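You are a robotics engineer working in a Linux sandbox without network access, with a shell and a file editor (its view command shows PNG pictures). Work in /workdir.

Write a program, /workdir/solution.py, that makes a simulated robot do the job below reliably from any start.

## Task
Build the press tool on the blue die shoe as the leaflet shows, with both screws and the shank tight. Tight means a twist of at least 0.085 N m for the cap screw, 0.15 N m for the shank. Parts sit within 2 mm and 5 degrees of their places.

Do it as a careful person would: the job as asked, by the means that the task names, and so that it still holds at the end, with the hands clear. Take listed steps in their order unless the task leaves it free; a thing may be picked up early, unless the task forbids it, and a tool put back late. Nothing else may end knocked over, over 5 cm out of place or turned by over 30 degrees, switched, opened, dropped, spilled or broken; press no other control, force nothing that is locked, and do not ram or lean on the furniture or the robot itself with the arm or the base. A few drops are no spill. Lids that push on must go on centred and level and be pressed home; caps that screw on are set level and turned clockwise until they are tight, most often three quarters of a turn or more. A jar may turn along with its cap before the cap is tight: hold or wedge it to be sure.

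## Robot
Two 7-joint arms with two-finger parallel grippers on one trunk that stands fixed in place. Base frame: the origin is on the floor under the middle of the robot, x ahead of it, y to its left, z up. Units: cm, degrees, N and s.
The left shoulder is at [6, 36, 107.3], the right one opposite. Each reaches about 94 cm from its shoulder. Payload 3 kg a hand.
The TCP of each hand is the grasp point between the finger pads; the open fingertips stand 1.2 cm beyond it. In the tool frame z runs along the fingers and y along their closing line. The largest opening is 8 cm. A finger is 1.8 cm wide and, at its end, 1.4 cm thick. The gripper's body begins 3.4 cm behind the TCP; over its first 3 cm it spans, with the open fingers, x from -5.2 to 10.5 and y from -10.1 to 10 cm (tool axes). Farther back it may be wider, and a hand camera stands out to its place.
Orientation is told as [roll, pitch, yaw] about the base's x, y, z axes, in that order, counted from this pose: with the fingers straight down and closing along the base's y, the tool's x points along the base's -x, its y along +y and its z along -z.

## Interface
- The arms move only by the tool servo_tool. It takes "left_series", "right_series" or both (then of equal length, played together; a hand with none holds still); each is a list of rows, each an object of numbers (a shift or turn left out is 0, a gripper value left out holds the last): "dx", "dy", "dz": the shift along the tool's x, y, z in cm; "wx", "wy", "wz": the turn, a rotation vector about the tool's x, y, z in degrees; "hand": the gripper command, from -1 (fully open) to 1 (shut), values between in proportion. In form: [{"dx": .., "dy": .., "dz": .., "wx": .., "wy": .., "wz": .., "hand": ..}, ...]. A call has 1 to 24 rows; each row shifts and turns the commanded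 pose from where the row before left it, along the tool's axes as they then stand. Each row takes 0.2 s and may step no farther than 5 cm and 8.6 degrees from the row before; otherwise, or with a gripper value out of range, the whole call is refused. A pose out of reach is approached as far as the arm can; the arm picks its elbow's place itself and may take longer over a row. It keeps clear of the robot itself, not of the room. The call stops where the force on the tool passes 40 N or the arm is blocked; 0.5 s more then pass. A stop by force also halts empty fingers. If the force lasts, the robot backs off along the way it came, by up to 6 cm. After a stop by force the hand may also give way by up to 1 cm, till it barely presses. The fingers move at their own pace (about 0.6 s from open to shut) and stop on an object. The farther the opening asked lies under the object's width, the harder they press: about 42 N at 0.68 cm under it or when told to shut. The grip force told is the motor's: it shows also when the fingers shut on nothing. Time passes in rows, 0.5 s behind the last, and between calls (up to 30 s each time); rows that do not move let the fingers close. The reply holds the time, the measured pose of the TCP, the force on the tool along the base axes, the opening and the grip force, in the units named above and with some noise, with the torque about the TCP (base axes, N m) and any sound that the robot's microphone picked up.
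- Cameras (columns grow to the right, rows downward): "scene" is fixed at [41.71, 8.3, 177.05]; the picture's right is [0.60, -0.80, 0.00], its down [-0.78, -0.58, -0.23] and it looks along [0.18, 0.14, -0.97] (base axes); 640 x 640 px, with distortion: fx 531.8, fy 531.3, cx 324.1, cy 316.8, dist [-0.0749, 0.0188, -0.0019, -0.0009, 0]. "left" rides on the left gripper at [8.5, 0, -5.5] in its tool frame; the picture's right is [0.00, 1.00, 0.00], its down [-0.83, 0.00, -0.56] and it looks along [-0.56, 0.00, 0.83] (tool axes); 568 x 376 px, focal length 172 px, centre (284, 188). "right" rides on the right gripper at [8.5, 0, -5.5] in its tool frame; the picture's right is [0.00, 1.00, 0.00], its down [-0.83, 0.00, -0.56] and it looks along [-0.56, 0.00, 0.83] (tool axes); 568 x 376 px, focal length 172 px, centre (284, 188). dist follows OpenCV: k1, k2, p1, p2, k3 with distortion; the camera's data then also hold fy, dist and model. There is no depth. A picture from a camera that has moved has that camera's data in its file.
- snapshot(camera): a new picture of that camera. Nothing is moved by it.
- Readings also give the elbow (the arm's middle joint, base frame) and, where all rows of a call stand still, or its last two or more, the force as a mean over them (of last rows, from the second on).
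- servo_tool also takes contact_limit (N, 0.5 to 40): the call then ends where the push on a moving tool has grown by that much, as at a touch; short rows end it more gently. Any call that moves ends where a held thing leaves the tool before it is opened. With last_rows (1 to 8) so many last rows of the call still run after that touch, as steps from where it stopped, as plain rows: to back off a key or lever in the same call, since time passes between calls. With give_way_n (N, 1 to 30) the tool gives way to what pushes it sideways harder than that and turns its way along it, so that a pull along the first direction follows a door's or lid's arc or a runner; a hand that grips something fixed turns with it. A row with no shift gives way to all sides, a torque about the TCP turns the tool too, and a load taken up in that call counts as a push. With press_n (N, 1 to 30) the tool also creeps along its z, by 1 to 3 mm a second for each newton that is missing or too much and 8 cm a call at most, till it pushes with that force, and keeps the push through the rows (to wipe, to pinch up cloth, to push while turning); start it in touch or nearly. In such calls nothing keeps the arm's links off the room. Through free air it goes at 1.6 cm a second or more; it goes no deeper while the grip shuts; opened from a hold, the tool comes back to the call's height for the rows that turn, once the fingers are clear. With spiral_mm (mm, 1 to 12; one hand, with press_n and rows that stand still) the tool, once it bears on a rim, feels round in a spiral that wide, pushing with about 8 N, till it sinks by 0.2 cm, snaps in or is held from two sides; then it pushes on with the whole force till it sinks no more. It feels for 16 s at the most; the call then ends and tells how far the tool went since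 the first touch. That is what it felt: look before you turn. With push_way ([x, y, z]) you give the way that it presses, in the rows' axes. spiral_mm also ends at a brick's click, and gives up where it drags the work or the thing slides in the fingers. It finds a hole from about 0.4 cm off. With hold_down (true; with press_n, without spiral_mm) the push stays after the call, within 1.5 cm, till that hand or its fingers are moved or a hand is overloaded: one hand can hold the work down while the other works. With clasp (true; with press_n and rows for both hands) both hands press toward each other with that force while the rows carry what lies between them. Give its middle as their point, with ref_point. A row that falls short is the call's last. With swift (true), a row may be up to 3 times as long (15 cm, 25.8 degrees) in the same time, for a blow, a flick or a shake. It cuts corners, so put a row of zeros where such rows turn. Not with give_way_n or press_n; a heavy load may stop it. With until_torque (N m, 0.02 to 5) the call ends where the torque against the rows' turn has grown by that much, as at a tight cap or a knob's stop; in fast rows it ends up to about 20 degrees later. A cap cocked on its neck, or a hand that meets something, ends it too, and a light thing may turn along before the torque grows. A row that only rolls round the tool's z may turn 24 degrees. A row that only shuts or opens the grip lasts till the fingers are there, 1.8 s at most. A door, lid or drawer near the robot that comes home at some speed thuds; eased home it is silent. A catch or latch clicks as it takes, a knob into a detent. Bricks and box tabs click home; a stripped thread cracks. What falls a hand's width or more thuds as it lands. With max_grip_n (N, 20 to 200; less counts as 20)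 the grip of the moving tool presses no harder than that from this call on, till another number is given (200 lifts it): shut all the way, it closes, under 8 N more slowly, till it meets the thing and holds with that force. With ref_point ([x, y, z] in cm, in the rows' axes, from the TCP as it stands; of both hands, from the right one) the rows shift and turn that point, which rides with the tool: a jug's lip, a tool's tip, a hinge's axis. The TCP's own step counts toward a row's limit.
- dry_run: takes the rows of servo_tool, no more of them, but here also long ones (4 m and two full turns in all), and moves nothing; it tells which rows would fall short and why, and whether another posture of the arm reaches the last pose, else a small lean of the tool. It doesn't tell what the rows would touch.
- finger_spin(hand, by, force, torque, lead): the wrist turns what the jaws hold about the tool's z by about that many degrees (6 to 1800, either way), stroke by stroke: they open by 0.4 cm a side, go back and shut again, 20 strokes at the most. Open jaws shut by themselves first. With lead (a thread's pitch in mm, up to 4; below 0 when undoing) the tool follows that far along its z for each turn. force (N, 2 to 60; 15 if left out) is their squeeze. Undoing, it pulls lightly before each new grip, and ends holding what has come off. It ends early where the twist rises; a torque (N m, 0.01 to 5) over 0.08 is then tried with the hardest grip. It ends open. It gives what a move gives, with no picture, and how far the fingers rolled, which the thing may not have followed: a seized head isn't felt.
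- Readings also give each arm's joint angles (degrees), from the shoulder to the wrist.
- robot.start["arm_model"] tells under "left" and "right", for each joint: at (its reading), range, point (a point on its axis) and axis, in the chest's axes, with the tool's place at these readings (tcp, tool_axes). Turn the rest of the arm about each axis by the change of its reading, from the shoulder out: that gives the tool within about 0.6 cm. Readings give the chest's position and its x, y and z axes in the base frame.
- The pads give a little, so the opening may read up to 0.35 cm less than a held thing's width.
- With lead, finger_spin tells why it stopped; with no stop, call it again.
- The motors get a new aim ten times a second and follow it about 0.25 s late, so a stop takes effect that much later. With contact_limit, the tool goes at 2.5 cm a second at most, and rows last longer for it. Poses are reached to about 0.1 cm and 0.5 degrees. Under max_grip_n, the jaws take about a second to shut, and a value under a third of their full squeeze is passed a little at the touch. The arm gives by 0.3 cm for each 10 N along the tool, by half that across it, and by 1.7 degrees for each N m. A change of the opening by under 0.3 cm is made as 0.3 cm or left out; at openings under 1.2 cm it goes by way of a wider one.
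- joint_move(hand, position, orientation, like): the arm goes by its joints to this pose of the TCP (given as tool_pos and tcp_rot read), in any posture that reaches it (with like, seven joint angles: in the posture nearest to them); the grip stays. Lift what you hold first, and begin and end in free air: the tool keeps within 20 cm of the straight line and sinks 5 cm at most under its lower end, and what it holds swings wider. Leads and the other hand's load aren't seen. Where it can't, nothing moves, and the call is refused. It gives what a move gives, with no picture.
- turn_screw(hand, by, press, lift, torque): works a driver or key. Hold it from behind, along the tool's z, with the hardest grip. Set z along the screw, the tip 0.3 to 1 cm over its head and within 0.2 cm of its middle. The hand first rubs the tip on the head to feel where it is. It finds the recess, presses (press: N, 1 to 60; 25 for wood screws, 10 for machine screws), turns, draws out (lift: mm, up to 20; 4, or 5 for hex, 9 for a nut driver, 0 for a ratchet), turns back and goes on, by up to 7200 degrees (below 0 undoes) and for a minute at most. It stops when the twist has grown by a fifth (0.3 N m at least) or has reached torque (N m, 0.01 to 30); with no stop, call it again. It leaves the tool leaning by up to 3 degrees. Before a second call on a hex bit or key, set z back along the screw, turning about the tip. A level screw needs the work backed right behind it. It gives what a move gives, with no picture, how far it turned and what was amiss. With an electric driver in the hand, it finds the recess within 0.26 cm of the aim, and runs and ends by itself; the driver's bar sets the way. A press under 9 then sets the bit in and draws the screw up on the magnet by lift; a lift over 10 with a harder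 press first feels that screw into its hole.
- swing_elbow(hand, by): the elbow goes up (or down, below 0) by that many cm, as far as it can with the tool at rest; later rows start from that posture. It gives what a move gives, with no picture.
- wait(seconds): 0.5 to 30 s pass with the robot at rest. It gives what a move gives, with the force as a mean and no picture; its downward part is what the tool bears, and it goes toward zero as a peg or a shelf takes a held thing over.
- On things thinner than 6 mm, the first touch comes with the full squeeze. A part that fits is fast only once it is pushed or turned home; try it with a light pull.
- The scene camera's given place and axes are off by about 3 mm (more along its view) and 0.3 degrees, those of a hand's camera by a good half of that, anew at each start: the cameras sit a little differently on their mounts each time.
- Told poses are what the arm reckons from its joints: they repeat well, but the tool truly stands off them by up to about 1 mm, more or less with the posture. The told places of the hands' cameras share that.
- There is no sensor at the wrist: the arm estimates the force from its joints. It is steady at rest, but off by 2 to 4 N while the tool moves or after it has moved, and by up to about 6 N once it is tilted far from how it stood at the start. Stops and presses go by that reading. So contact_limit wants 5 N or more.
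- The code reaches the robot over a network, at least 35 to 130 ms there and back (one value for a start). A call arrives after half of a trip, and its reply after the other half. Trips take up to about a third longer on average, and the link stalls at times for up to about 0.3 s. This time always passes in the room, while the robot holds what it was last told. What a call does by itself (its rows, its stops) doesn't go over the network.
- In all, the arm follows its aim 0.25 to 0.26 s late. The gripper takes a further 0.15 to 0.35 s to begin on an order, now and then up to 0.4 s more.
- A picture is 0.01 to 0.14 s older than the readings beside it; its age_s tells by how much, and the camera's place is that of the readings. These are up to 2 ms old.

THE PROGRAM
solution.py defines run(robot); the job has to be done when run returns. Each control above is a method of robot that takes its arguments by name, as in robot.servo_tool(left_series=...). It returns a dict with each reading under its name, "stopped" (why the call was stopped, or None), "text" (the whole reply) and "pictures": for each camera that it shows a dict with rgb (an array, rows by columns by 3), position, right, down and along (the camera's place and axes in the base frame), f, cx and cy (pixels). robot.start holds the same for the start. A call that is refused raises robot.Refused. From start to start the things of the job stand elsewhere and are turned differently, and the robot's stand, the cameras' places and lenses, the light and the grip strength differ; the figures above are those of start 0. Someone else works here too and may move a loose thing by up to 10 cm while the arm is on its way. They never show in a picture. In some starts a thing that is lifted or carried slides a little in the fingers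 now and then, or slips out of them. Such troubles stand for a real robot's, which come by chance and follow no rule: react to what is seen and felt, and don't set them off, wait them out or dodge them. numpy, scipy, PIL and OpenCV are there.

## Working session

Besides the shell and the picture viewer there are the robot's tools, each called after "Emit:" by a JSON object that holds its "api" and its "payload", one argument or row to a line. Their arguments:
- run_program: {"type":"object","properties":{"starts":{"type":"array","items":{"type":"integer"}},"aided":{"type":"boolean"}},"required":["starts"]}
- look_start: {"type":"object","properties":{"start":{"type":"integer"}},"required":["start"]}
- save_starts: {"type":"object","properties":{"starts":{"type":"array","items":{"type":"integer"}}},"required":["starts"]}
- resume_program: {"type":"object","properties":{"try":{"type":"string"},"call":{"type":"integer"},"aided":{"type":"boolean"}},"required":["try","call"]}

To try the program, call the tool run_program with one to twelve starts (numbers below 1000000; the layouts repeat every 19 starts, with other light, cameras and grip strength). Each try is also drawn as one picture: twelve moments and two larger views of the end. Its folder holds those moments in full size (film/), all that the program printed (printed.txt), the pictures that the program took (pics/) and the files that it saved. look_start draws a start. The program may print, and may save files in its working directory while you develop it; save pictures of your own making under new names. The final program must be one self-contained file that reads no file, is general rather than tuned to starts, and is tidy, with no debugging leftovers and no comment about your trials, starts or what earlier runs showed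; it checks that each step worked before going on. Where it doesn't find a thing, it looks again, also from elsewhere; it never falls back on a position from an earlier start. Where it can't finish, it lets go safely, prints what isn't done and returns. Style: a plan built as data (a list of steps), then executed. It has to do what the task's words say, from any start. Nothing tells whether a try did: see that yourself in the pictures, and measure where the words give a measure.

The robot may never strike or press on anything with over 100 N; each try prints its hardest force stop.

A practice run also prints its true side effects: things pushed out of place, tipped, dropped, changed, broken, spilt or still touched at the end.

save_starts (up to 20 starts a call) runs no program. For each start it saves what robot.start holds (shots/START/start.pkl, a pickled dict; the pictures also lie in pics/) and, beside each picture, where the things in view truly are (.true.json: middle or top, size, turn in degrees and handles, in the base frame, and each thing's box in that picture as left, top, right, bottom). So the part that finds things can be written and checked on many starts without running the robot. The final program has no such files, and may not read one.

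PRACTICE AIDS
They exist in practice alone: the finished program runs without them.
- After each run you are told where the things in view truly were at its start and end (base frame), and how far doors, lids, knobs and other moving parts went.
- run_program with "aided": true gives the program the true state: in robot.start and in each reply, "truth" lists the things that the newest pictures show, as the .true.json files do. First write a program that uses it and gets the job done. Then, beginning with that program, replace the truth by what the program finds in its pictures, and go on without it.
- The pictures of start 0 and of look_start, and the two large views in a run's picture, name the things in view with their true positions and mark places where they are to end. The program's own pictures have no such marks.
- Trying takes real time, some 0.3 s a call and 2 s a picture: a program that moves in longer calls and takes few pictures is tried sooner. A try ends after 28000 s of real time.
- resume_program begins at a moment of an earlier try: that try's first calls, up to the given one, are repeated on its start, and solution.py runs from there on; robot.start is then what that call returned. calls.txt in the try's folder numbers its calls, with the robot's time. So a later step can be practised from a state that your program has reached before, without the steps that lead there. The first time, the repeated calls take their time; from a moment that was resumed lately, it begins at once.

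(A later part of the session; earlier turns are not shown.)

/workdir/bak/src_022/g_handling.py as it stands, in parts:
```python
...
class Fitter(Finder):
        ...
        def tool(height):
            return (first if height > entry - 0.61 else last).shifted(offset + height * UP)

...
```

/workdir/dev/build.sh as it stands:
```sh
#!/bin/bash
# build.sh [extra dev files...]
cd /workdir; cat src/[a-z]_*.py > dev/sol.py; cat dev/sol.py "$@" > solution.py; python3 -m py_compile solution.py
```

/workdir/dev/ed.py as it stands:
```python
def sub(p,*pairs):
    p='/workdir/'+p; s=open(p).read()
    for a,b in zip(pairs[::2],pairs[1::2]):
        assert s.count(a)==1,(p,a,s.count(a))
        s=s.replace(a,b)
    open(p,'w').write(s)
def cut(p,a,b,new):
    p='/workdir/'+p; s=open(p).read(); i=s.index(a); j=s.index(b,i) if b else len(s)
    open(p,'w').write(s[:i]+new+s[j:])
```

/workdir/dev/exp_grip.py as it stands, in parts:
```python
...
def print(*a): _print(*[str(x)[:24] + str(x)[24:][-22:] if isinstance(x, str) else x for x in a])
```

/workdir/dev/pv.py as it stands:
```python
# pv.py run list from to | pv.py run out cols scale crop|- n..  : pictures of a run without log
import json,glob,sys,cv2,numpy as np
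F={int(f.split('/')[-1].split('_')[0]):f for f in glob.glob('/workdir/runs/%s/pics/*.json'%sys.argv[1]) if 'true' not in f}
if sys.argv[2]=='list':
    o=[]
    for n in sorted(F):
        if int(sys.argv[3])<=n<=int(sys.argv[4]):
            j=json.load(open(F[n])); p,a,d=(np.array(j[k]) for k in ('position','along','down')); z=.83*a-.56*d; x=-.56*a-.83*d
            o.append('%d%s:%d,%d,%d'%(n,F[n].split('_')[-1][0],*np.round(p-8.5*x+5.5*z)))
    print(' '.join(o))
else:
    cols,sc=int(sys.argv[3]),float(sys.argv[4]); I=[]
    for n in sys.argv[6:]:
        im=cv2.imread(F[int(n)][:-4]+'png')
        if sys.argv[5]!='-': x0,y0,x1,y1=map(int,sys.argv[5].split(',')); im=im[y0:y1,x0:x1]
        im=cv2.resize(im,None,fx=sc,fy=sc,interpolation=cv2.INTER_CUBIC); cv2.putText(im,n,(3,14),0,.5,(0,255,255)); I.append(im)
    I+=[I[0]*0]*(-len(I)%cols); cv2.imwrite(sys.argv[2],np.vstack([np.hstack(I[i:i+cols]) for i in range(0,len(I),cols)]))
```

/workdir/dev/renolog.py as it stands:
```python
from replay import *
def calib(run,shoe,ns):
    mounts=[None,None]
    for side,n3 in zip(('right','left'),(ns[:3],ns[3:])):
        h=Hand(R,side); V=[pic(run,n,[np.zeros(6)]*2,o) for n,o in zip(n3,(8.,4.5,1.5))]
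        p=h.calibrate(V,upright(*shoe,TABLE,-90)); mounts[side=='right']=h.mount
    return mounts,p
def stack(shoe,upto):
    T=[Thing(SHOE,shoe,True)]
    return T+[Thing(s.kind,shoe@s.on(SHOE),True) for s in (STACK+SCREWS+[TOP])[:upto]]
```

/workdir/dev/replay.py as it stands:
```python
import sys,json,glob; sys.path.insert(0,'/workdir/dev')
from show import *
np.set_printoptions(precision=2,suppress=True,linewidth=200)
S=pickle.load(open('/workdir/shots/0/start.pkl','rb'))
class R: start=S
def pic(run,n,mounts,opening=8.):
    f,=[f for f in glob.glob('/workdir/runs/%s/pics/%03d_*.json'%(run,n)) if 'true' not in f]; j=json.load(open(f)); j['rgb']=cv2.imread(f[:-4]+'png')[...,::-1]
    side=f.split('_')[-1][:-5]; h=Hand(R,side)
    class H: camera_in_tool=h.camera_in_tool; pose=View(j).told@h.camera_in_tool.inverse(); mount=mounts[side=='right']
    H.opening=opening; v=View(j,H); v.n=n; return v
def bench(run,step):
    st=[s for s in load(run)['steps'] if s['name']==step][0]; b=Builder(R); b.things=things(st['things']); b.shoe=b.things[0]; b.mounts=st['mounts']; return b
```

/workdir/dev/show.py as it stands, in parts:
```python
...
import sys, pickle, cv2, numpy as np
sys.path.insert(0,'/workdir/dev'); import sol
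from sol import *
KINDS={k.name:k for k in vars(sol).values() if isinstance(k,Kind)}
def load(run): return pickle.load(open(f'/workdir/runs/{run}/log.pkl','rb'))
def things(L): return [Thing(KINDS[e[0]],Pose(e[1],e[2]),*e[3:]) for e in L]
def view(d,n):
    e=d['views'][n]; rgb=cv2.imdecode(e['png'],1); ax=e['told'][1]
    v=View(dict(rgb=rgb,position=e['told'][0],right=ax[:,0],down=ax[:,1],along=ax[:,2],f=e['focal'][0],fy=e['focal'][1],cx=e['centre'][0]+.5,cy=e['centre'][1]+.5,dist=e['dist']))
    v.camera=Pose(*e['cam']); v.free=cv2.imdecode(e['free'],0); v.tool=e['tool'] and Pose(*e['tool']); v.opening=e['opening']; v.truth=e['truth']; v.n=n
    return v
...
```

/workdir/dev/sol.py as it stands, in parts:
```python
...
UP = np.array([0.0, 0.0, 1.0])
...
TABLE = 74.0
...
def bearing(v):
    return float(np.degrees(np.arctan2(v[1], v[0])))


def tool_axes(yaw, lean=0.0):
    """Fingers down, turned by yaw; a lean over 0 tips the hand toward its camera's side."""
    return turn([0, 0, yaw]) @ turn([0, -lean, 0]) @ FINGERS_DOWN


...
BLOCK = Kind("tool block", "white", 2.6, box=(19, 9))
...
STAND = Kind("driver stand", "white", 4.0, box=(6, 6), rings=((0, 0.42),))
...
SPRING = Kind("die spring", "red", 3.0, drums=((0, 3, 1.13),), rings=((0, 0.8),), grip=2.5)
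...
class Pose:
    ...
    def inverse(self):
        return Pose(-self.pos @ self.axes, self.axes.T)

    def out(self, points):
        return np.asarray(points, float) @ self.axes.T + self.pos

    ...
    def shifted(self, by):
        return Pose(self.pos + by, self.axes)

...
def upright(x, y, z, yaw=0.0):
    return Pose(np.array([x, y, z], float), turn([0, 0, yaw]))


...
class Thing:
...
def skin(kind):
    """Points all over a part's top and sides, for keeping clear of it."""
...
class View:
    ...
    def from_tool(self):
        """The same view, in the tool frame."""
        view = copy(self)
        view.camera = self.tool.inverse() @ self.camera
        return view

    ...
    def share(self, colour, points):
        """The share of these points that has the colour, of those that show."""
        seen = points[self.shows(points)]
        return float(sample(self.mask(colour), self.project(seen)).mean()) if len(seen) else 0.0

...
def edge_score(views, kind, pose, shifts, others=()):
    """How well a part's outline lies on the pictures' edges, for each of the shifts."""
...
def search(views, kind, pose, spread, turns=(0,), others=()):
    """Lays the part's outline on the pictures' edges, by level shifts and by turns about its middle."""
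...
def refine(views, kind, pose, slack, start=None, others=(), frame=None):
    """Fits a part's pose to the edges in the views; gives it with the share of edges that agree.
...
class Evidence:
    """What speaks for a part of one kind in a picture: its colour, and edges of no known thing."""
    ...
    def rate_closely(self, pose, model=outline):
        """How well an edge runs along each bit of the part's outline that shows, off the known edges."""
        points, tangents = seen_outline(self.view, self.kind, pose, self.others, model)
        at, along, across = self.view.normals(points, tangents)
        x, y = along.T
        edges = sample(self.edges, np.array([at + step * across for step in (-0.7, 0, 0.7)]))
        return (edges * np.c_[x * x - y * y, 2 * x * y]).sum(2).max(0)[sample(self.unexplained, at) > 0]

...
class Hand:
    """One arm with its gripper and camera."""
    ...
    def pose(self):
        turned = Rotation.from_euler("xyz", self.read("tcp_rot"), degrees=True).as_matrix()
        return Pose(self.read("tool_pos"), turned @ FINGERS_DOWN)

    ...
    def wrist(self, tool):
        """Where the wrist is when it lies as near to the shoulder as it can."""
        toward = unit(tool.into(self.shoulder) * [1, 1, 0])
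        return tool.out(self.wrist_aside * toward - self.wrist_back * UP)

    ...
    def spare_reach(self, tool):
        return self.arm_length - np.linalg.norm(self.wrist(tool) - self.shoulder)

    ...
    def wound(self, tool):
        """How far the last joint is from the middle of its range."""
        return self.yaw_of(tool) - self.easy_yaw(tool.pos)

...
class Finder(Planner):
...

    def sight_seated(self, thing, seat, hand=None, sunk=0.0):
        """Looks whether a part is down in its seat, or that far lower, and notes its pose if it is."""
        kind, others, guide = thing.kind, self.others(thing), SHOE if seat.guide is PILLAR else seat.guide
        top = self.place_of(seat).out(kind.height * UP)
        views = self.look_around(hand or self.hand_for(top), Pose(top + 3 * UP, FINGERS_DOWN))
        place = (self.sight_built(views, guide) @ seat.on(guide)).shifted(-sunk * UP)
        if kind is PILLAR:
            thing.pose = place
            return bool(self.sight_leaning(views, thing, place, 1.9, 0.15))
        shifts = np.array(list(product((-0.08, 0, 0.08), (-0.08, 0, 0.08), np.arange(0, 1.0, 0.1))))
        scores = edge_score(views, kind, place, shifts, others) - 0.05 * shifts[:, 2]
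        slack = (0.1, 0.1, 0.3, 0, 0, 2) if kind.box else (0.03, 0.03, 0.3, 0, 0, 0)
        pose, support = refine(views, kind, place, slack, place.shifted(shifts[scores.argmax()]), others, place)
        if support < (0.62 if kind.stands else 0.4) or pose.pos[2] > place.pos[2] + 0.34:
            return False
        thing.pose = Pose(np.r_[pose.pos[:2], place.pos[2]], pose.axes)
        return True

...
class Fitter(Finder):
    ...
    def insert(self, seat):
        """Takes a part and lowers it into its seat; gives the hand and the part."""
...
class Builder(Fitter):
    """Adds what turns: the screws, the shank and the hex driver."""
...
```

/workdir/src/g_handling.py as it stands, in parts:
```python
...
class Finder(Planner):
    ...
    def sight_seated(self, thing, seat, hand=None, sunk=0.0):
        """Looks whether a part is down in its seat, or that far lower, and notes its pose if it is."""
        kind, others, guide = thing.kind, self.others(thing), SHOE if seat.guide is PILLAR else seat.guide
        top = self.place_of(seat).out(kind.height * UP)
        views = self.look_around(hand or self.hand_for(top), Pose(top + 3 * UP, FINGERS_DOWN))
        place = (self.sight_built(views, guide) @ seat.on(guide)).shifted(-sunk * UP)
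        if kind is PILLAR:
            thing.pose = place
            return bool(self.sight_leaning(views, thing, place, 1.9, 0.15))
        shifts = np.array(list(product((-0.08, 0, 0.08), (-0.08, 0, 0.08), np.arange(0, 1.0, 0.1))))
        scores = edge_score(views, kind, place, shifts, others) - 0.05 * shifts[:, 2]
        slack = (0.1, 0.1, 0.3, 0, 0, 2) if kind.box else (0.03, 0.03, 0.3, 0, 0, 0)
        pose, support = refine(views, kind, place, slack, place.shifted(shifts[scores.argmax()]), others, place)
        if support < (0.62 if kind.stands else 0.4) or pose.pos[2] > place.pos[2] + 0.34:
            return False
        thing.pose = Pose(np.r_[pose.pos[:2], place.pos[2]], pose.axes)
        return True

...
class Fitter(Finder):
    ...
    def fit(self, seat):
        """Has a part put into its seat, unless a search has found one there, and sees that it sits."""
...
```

View /tmp/a.png

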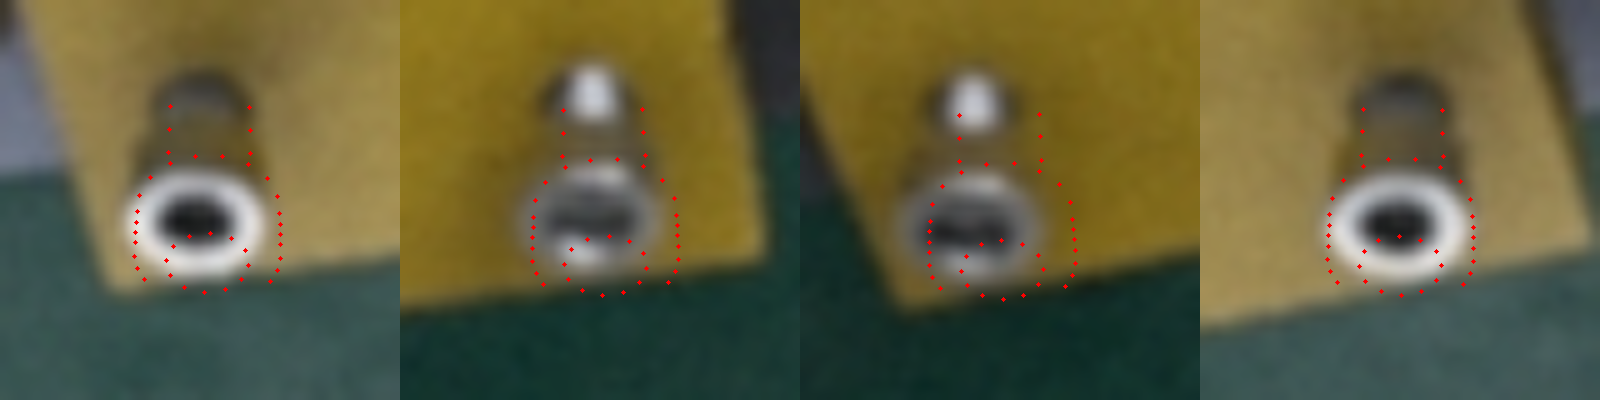

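```bash
cd /workdir && ls runs/*/log.pkl | wc -l; cat > dev/t_seated.py <<'E'
import sys,glob; sys.path.insert(0,'/workdir/dev')
from show import *
from multiprocessing import Pool
np.set_printoptions(precision=2,suppress=True,linewidth=200)
def one(run):
    d=load(run); out=[]
    for f in d['fits']:
        if not f['who'].startswith('sight_seated') or 'prior' not in f: continue
        kind=KINDS[f['kind']]; place=Pose(*f['prior'])
        try: others=things(f['others']); views=[view(d,n) for n in f['n']]
        except KeyError: continue
        shifts = np.array(list(product((-0.08, 0, 0.08), (-0.08, 0, 0.08), np.arange(0, 1.0, 0.1))))
        scores = edge_score(views, kind, place, shifts, others) - 0.05 * shifts[:, 2]
        slack = (0.1, 0.1, 0.3, 0, 0, 2) if kind.box else (0.03, 0.03, 0.3, 0, 0, 0)
        r=[refine(views, kind, place, slack, s, others, place) for s in (place.shifted(shifts[scores.argmax()]),place)]
        T=[t for v in views for t in v.truth if t['name'].endswith(kind.name)]; mid=Thing(kind,place).middle
        t=min(T,key=lambda t:np.linalg.norm(mid-t['centre'])) if T else None
        out.append((run,f['n'],kind.name,f['who'].split('<')[1],[(round(float(p.pos[2]-place.pos[2]),2),round(s,2)) for p,s in r],t and (t['centre']-mid,t['tilt']),0.62 if kind.stands else 0.4))
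    return out
runs=[f.split('/')[-2] for f in sorted(glob.glob('/workdir/runs/0[23]*/log.pkl')) if f.split('/')[-2]>='022']
R=sum(Pool(2).map(one,runs),[]); pickle.dump(R,open('/tmp/seated.pkl','wb'))
ok=lambda e,th:e[0]<=0.34 and e[1]>=th
print(len(R),'checks; rejected old',sum(not ok(r[4][0],r[6]) for r in R))
for r in R:
    if ok(r[4][0],r[6])!=ok(max(r[4],key=lambda e:e[1]),r[6]): print(r)
E
time python3 dev/t_seated.py
```

```text
125
914 checks; rejected old 47
('031_start60', [856, 859], 'cap screw', 'fit', [(0.44, 0.71), (-0.06, 0.79)], (array([ 0.08, -0.11,  0.  ]), 0), 0.4)
('031_start60', [862, 865], 'cap screw', 'relocate', [(0.45, 0.74), (-0.05, 0.79)], (array([ 0.1 , -0.11,  0.  ]), 0), 0.4)
('031_start60', [956, 959], 'cap screw', 'fit', [(0.44, 0.7), (-0.04, 0.92)], (array([ 0.08, -0.12,  0.  ]), 0), 0.4)
('031_start60', [976, 979], 'cap screw', 'relocate', [(0.42, 0.62), (-0.06, 0.79)], (array([ 0.08, -0.12,  0.  ]), 0), 0.4)
('031_start60', [1011, 1014], 'cap screw', 'fit', [(0.46, 0.62), (-0.04, 0.79)], (array([ 0.06, -0.12,  0.  ]), 0), 0.4)
real	0m26.144s
user	0m40.809s
sys	0m3.992s
```

```bash
cd /workdir && python3 dev/pv.py 038_start139 list 0 760
```

```text
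0r:63,-15,101 4r:70,-22,103 8r:54,-22,103 14l:70,26,103 17l:54,26,103 18s:28,-33,199 24r:61,-13,89 28r:61,-13,86 32r:61,-13,84 40l:61,-13,89 44l:61,-13,86 48l:61,-13,84 53l:54,24,92 57l:54,25,87 60l:54,25,87 64l:54,25,86 78l:54,25,100 81l:54,25,100 85l:54,25,100 88l:54,25,100 92l:54,25,100 95l:54,25,100 99l:53,24,93 102l:53,24,88 106l:53,24,88 109l:53,24,87 119l:61,-7,86 122l:61,-7,86 136l:61,-7,87 140l:61,-7,87 146l:50,25,92 149l:50,25,87 152l:50,25,86 156l:50,25,86 165l:61,-19,86 168l:61,-19,86 182l:61,-19,87 185l:61,-19,87 190l:70,-3,84 193l:70,-3,83 196l:70,-3,83 201l:70,-3,78 209l:61,-12,88 213l:61,-12,88 226l:61,-12,86 229l:61,-12,86 236r:72,-15,84 239r:72,-15,82 242r:72,-15,82 246r:72,-15,78 253r:61,-14,88 256r:61,-14,88 268r:61,-14,88 271r:61,-14,88 283r:61,-14,88 286r:61,-14,88 299r:61,-14,86 302r:61,-14,86 307r:48,-33,84 310r:48,-33,79 313r:48,-33,79 316r:48,-33,78 324r:61,-13,87 327r:61,-13,87 341r:61,-13,86 344r:61,-13,86 352l:56,4,85 355l:55,4,82 358l:56,4,82 361l:55,4,79 373l:58,-1,96 376l:58,-1,96 379l:58,-1,96 382l:58,0,96 385l:58,0,96 388l:58,0,96 396r:58,0,85 400r:58,0,86 403r:58,0,86 406r:58,0,79 414r:61,-7,89 417r:61,-7,89 430r:61,-7,86 433r:61,-7,86 439l:67,24,85 442l:67,24,80 445l:67,24,80 449l:67,24,79 453l:70,26,103 456l:54,26,103 459r:70,-22,103 462r:54,-22,103 463s:28,-33,199 468l:66,32,85 471l:66,32,80 474l:66,32,80 477l:66,32,79 485l:61,-19,89 488l:61,-19,89 499l:61,-19,89 502l:61,-19,89 514l:61,-19,89 517l:61,-19,89 528l:61,-19,89 531l:61,-19,89 543l:61,-19,88 546l:61,-19,88 557l:61,-19,89 560l:61,-19,89 584l:61,-19,89 587l:61,-19,89 598l:61,-19,89 601l:61,-19,89 626l:61,-19,89 629l:61,-19,89 653l:61,-19,86 656l:61,-19,86 659l:61,-19,86 662l:61,-19,86 665l:61,-19,86 668l:61,-19,86 671l:61,-19,86 675l:61,-19,89 678l:61,-19,89 681l:61,-19,89 687l:51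,-14,82 690l:52,-14,82 693l:51,-14,82 706r:48,-18,82 710r:48,-18,82 713r:48,-18,82 723l:47,-18,84 726l:47,-18,82 729l:47,-18,82 733l:47,-18,78 740l:60,-19,89 744l:61,-19,89 756l:61,-19,86 759l:61,-19,86
```

```bash
cd /workdir && python3 - <<'E'
import sys; sys.path.insert(0,'dev')
from ed import sub
sub('src/g_handling.py', '''        pose, support = refine(views, kind, place, slack, place.shifted(shifts[scores.argmax()]), others, place)
''', '''        pose, support = max((refine(views, kind, place, slack, start, others, place)
                             for start in (place.shifted(shifts[scores.argmax()]), place)), key=lambda fit: fit[1])
''')
E
python3 dev/pv.py 038_start139 /tmp/a.png 4 2 184,130,384,330 414 417 477 485 488 499 502 543 584 626 653 656
```

```text
(no output)
```

View /tmp/a.png

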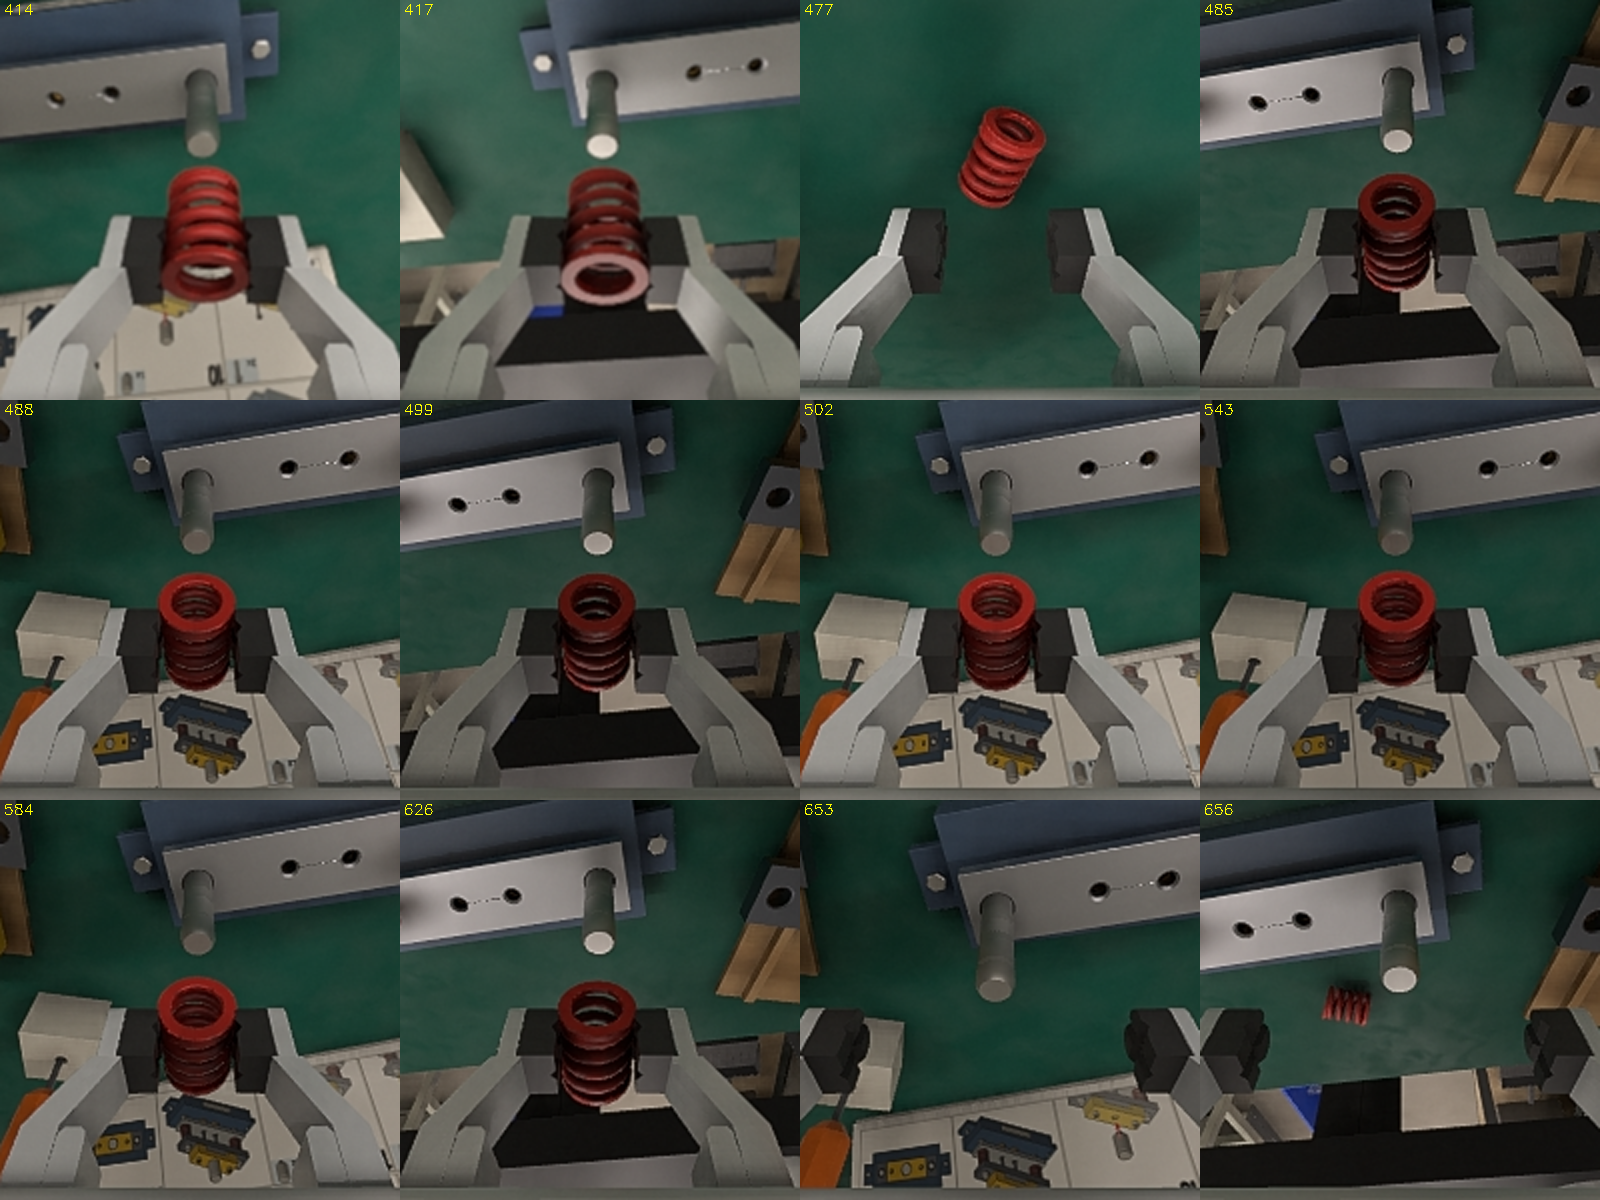

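```bash
cd /workdir && dev/build.sh; python3 dev/pv.py 038_start139 /tmp/a.png 4 1 100,40,468,300 439 442 445 449 453 468 471 474; cat > /tmp/t2.py <<'E'
import sys; sys.path.insert(0,'/workdir/dev')
from renolog import *
run='038_start139'; mounts,shoe=calib(run,(61,-13),[24,28,32,40,44,48])
b=Builder(R); b.things=stack(shoe,6); b.shoe=b.things[0]
def sight(views,pose,spread,kind=SPRING):
    start = search(views, kind, pose, spread); rise = min(spread / 2, 0.15) * (len(views) > 1)
    p,s=refine(views, kind, pose, (spread, spread, rise, 0, 0, 0), start)
    E=[Evidence(v,kind,[]) for v in views]
    print([v.n for v in views],p.pos,round(s,2),'closely',[round(float(e.rate_closely(p).mean()),2) for e in E],'colour',[round(v.share(kind.colour,p.out(skin(kind)*[.8,.8,.9]+.05*kind.height*UP)),2) for v in views]); return upright(*p.pos[:2],TABLE)
for ns in ((468,477,471,474),(352,361,355,358),(396,406,400,403)):
    v=pic(run,ns[0],mounts,3.06); p=upright(*v.tool.pos[:2],TABLE)
    p=sight([v],p,1.0); p=sight([pic(run,ns[1],mounts,3.06)],p,.25); p=sight([pic(run,n,mounts) for n in ns[2:]],p,.25)
for ns in ((414,417),(485,488)):
    close=[pic(run,n,mounts,2.2).from_tool() for n in ns]; held=Pose(2.5*UP,tool_axes(0)).inverse()
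    print(refine(close,SPRING,held,(0.02,0.03,0.1,0.2,0.2,0),frame=upright(0,0,0))[1])
E
python3 /tmp/t2.py; cat > /tmp/t3.py <<'E'
import glob,re,collections,numpy as np
D=collections.defaultdict(list)
for f in sorted(glob.glob('/workdir/runs/0[23]*/log.txt')):
    if f.split('/')[-2]<'026': continue
    for l in open(f):
        m=re.match(r'(\d+) t\d+ fit (\S+) ([a-z ]+) \[([\d, ]+)\].* sup ([\d.]+)',l)
        if m and m[2] in('sight<sight_loose','check_load<bring'): D[m[2],m[3],len(m[4].split(','))].append((float(m[5]),f.split('/')[-2][1:].replace('_start','/'),m[1]))
for k in sorted(D):
    s=np.array([e[0] for e in D[k]]); print(k,len(s),np.percentile(s,[1,5,50]).round(2),*['%.2f@%s:%s'%e for e in sorted(D[k])[:4]])
E
python3 /tmp/t3.py
```

```text
[468] [66.03 31.58 74.  ] 0.54 closely [0.48] colour [0.96]
[477] [65.85 31.92 74.  ] 0.52 closely [0.49] colour [0.91]
[471, 474] [65.99 32.08 73.98] 0.49 closely [0.43, 0.39] colour [0.82, 0.78]
[352] [55.47  4.1  74.  ] 0.98 closely [0.97] colour [1.0]
[361] [55.52  4.08 74.  ] 0.91 closely [0.93] colour [1.0]
[355, 358] [55.48  4.08 74.02] 0.96 closely [0.95, 0.95] colour [1.0, 1.0]
[396] [57.61 -0.   74.  ] 0.88 closely [0.93] colour [1.0]
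[406] [57.62 -0.1  74.  ] 0.83 closely [0.89] colour [0.97]
[400, 403] [57.55 -0.04 74.01] 0.66 closely [0.96, 0.92] colour [1.0, 1.0]
0.7083333333333334
0.5
('check_load<bring', 'cap screw', 2) 95 [0.54 0.76 0.88] 0.53@29/39:785 0.54@27/41:960 0.65@29/55:770 0.71@29/38:866
('check_load<bring', 'clamp bridge', 2) 127 [0.49 0.59 0.85] 0.46@35/62:274 0.49@35/68:152 0.50@31/57:792 0.53@35/62:290
('check_load<bring', 'die bush', 2) 117 [0.56 0.76 0.93] 0.00@26/29:251 0.54@31/44:561 0.66@26/29:333 0.74@31/44:653
('check_load<bring', 'die spring', 2) 104 [0.56 0.66 0.8 ] 0.55@29/53:497 0.56@27/40:433 0.64@26/28:325 0.65@28/102:271
('check_load<bring', 'guide pillar', 2) 100 [0.74 0.78 0.86] 0.61@27/41:308 0.74@28/108:174 0.76@27/44:100 0.78@26/36:94
('check_load<bring', 'hex driver', 2) 125 [0.45 0.61 0.88] 0.37@28/108:822 0.45@27/41:1123 0.45@27/41:1156 0.49@28/108:785
('check_load<bring', 'punch', 2) 92 [0.71 0.79 0.89] 0.61@28/101:570 0.72@31/49:599 0.77@27/40:784 0.78@29/44:550
('check_load<bring', 'punch plate', 2) 60 [0.54 0.71 0.83] 0.39@28/102:350 0.64@28/102:376 0.69@31/57:405 0.71@27/41:642
('check_load<bring', 'shank', 2) 32 [0.7  0.76 0.95] 0.70@28/102:778 0.71@33/119:880 0.81@31/44:1450 0.83@26/36:758
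('check_load<bring', 'stripper plate', 2) 59 [0.64 0.71 0.75] 0.57@31/60:420 0.69@27/41:429 0.69@29/38:217 0.71@28/106:217
('sight<sight_loose', 'cap screw', 1) 156 [0.58 0.65 0.84] 0.50@27/41:800 0.57@28/104:540 0.59@26/28:539 0.59@27/41:791
('sight<sight_loose', 'cap screw', 2) 86 [0.55 0.65 0.83] 0.38@31/60:972 0.58@27/41:800 0.61@28/106:527 0.65@26/28:506
('sight<sight_loose', 'clamp bridge', 1) 263 [0.5  0.61 0.93] 0.44@31/57:739 0.47@27/41:747 0.48@35/63:293 0.51@36/68:311
('sight<sight_loose', 'clamp bridge', 2) 136 [0.51 0.62 0.91] 0.45@35/68:141 0.49@31/57:739 0.55@31/57:642 0.59@28/102:485
('sight<sight_loose', 'die bush', 1) 350 [0.33 0.72 0.88] 0.00@28/101:171 0.00@33/115:131 0.12@28/109:55 0.17@31/57:129
('sight<sight_loose', 'die bush', 2) 183 [0.33 0.73 0.86] 0.01@26/36:119 0.03@26/29:174 0.39@31/44:277 0.63@31/57:197
('sight<sight_loose', 'die spring', 1) 442 [0.61 0.65 0.8 ] 0.00@29/39:245 0.00@29/40:58 0.59@30/44:833 0.60@27/41:536
('sight<sight_loose', 'die spring', 2) 228 [0.6  0.67 0.84] 0.54@27/41:545 0.58@31/57:356 0.59@33/119:340 0.63@29/44:338
('sight<sight_loose', 'driver stand', 1) 122 [0.64 0.77 0.99] 0.64@27/41:1166 0.64@28/109:788 0.66@27/41:1062 0.73@27/41:1071
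('sight<sight_loose', 'driver stand', 2) 86 [0.55 0.88 0.98] 0.42@27/41:1156 0.57@27/41:1071 0.82@29/39:1033 0.86@28/105:798
('sight<sight_loose', 'guide pillar', 1) 198 [0.61 0.69 0.85] 0.50@27/41:196 0.50@31/60:220 0.61@27/41:299 0.62@31/60:93
('sight<sight_loose', 'guide pillar', 2) 108 [0.64 0.75 0.83] 0.38@27/41:196 0.64@27/41:299 0.70@31/60:103 0.70@31/60:230
('sight<sight_loose', 'hex driver', 1) 14 [0.53 0.54 0.74] 0.53@29/38:1229 0.55@29/54:1047 0.64@29/54:1128 0.67@29/54:1035
('sight<sight_loose', 'hex driver', 2) 7 [0.61 0.62 0.76] 0.61@29/38:1229 0.64@29/54:1128 0.66@29/54:1047 0.76@29/38:1182
('sight<sight_loose', 'punch', 1) 186 [0.17 0.37 0.93] 0.15@29/53:955 0.15@29/56:719 0.17@29/38:532 0.17@29/56:1196
('sight<sight_loose', 'punch', 2) 97 [0.42 0.8  0.91] 0.32@27/40:641 0.42@27/40:615 0.65@27/40:664 0.66@28/101:560
('sight<sight_loose', 'punch plate', 1) 121 [0.68 0.74 0.89] 0.57@27/44:437 0.68@27/41:632 0.69@28/109:482 0.73@27/41:623
('sight<sight_loose', 'punch plate', 2) 65 [0.6  0.64 0.84] 0.60@27/39:470 0.60@29/39:399 0.63@26/30:307 0.64@29/54:330
('sight<sight_loose', 'shank', 1) 75 [0.48 0.65 0.86] 0.27@29/44:946 0.55@29/44:937 0.58@29/39:1193 0.65@28/102:768
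('sight<sight_loose', 'shank', 2) 41 [0.68 0.76 0.86] 0.65@28/104:779 0.72@29/39:1204 0.76@31/60:1262 0.76@33/118:737
('sight<sight_loose', 'stripper plate', 1) 128 [0.41 0.49 0.86] 0.36@29/49:634 0.40@31/60:433 0.43@29/49:386 0.46@29/49:469
('sight<sight_loose', 'stripper plate', 2) 67 [0.3  0.51 0.86] 0.28@29/49:601 0.31@29/49:573 0.33@29/49:386 0.40@29/49:479
('sight<sight_loose', 'tool block', 1) 569 [0.66 0.81 0.99] 0.54@33/119:588 0.58@33/119:579 0.63@28/104:420 0.64@33/118:737
('sight<sight_loose', 'tool block', 2) 312 [0.75 0.82 0.99] 0.54@27/41:800 0.71@28/104:549 0.73@33/116:89 0.75@29/44:50
```

View /tmp/a.png

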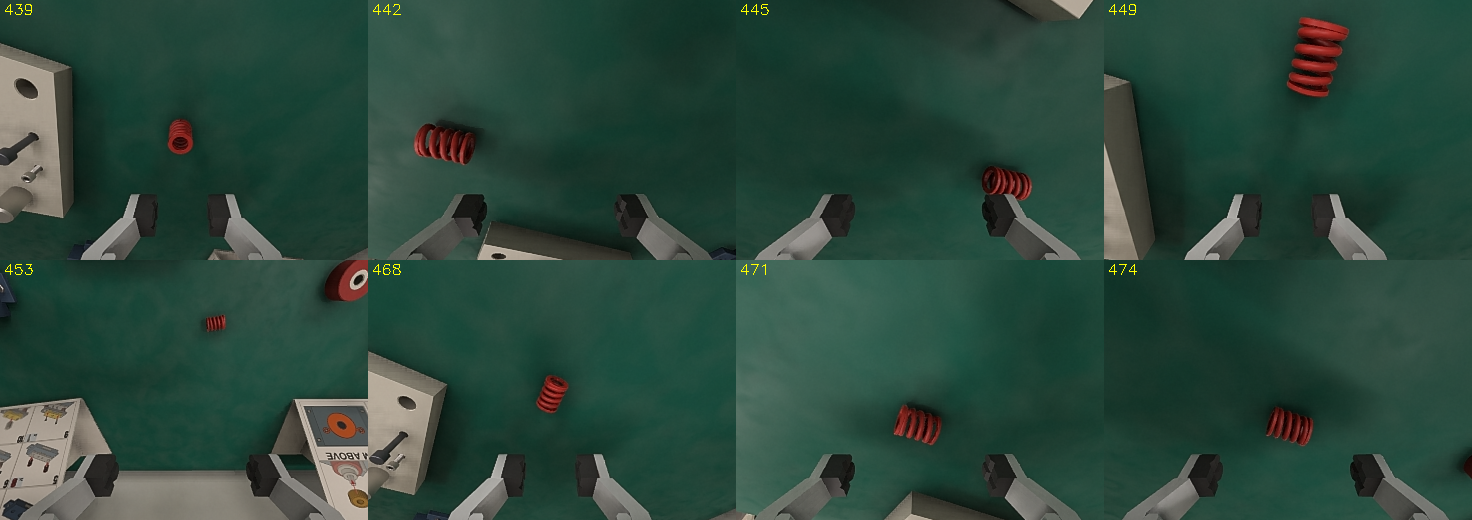

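```bash
cd /workdir && cat > dev/t_close.py <<'E'
import sys,glob,collections; sys.path.insert(0,'/workdir/dev')
from show import *
from multiprocessing import Pool
def one(run):
    d=load(run); out=[]
    for f in d['fits']:
        if f['who']!='sight<sight_loose' or f['s']<=0.4: continue
        kind=KINDS[f['kind']]; pose=Pose(*f['pose'])
        if kind in (BLOCK,STAND): continue
        try: others=things(f['others']); views=[view(d,n) for n in f['n']]
        except KeyError: continue
        e=np.concatenate([Evidence(v,kind,others).rate_closely(pose) for v in views])
        T=[t for v in views for t in v.truth if t['name'].endswith(kind.name)]; mid=Thing(kind,pose).middle
        t=min(T,key=lambda t:np.linalg.norm(mid-t['centre'])) if T else None
        out.append((kind.name,len(views),float(e.mean()) if len(e) else 9,len(e),run[1:].replace('_start','/'),f['n'][-1],round(pose.tilt),t and t['tilt']))
    return out
runs=[f.split('/')[-2] for f in sorted(glob.glob('/workdir/runs/0[23]*/log.pkl')) if f.split('/')[-2]>='026']
R=sum(Pool(2).map(one,runs),[]); D=collections.defaultdict(list)
for r in R: D[r[0],r[1]].append(r[2:])
for k in sorted(D):
    print(*k,len(D[k]),np.percentile([e[0] for e in D[k]],[5,50]).round(2),*['%.2f(%d)@%s:%d t%s/%s'%e for e in sorted(D[k])[:3]])
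E
time python3 dev/t_close.py; cat > /tmp/t4.py <<'E'
import sys; sys.path.insert(0,'/workdir/dev')
from renolog import *
h=Hand(R,'left'); print(h.arm_length,h.wrist_back,h.wrist_aside)
p=np.array([92.9,12.4,76.5])
for lean in (-27,-34,-42,-50,-58,-64):
    t=Pose(p,tool_axes(bearing(p-h.shoulder)+180,lean)); t2=Pose(p,tool_axes(bearing(p-h.shoulder),-lean)); print(lean,round(h.spare_reach(t),2),round(h.spare_reach(t.shifted(8*UP)),2),round(h.wound(t)),round(h.wound(t2)),h.wrist(t))
E
python3 /tmp/t4.py
```

```text
cap screw 1 156 [0.44 0.65] 0.32(44)@27/41:791 t0/0 0.38(42)@31/56:821 t0/0 0.41(44)@26/23:468 t0/0
cap screw 2 85 [0.52 0.66] 0.47(83)@31/58:540 t0/0 0.48(81)@26/28:545 t0/0 0.49(80)@26/28:506 t0/0
clamp bridge 1 263 [0.8  0.96] 0.55(91)@36/68:311 t180/180 0.66(125)@37/68:257 t180/180 0.74(106)@35/62:263 t90/90
clamp bridge 2 136 [0.7  0.95] 0.62(224)@35/63:289 t90/90 0.64(204)@35/64:281 t90/90 0.64(205)@35/64:585 t90/90
die bush 1 346 [0.83 0.9 ] 0.21(14)@31/44:277 t0/91 0.40(15)@31/44:267 t0/91 0.77(42)@33/116:202 t0/0
die bush 2 180 [0.85 0.9 ] 0.78(76)@31/44:183 t90/90 0.79(70)@31/44:347 t90/90 0.81(64)@31/44:637 t90/90
die spring 1 440 [0.88 0.95] 0.61(30)@33/119:300 t90/90 0.66(30)@29/55:296 t90/90 0.73(30)@29/55:286 t90/90
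die spring 2 228 [0.93 0.95] 0.67(63)@27/40:374 t90/90 0.77(78)@27/40:419 t90/90 0.78(82)@33/119:296 t90/90
guide pillar 1 198 [0.81 0.88] 0.56(50)@27/41:290 t1/0 0.65(50)@27/41:299 t1/0 0.74(36)@27/41:196 t35/0
guide pillar 2 107 [0.8  0.86] 0.59(104)@27/41:296 t1/0 0.77(102)@28/101:88 t0/None 0.78(102)@31/44:87 t0/0
hex driver 1 14 [0.79 0.84] 0.78(54)@29/38:1229 t90/90 0.79(80)@29/54:1164 t90/90 0.80(80)@29/39:1022 t90/90
hex driver 2 7 [0.79 0.83] 0.78(157)@29/54:1170 t90/90 0.82(174)@29/38:1224 t90/90 0.82(174)@29/39:973 t90/90
punch 1 176 [0.79 0.87] 0.71(56)@27/40:654 t86/87 0.71(56)@27/40:604 t86/87 0.72(58)@27/40:641 t86/87
punch 2 96 [0.76 0.84] 0.51(116)@27/40:611 t86/87 0.73(116)@28/101:557 t86/None 0.73(61)@28/104:379 t0/None
punch plate 1 121 [0.87 0.95] 0.69(118)@29/54:378 t0/0 0.80(62)@27/44:437 t0/0 0.82(63)@27/44:595 t0/0
punch plate 2 65 [0.87 0.91] 0.86(283)@28/108:434 t0/None 0.86(282)@27/38:368 t1/0 0.87(281)@28/108:407 t0/None
shank 1 74 [0.62 0.83] 0.52(42)@28/102:768 t0/None 0.55(42)@29/54:1309 t0/0 0.59(43)@33/119:870 t0/0
shank 2 41 [0.7  0.77] 0.66(85)@26/28:748 t0/0 0.67(87)@28/104:776 t0/None 0.70(85)@31/61:759 t0/0
stripper plate 1 126 [0.86 0.97] 0.50(131)@29/49:386 t0/61 0.54(50)@29/49:573 t0/61 0.58(60)@29/49:601 t0/61
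stripper plate 2 63 [0.88 0.94] 0.80(42)@29/49:721 t0/61 0.80(41)@29/49:656 t0/61 0.86(37)@29/49:502 t0/61
71.93444193725145 20.706393000000002 8.80241302086297
-27 -2.67 -1.33 -125 55 [76.26 16.92 90.95]
-34 -1.6 -0.0 -125 55 [74.68 17.35 88.74]
-42 -0.89 1.04 -125 55 [73.22 17.74 86.  ]
-50 -0.74 1.52 -125 55 [72.13 18.04 83.07]
-58 -1.16 1.43 -125 55 [71.45 18.22 80.01]
-64 -1.84 0.99 -125 55 [71.22 18.29 77.67]
real	1m4.238s
user	1m48.800s
sys	0m13.473s
```

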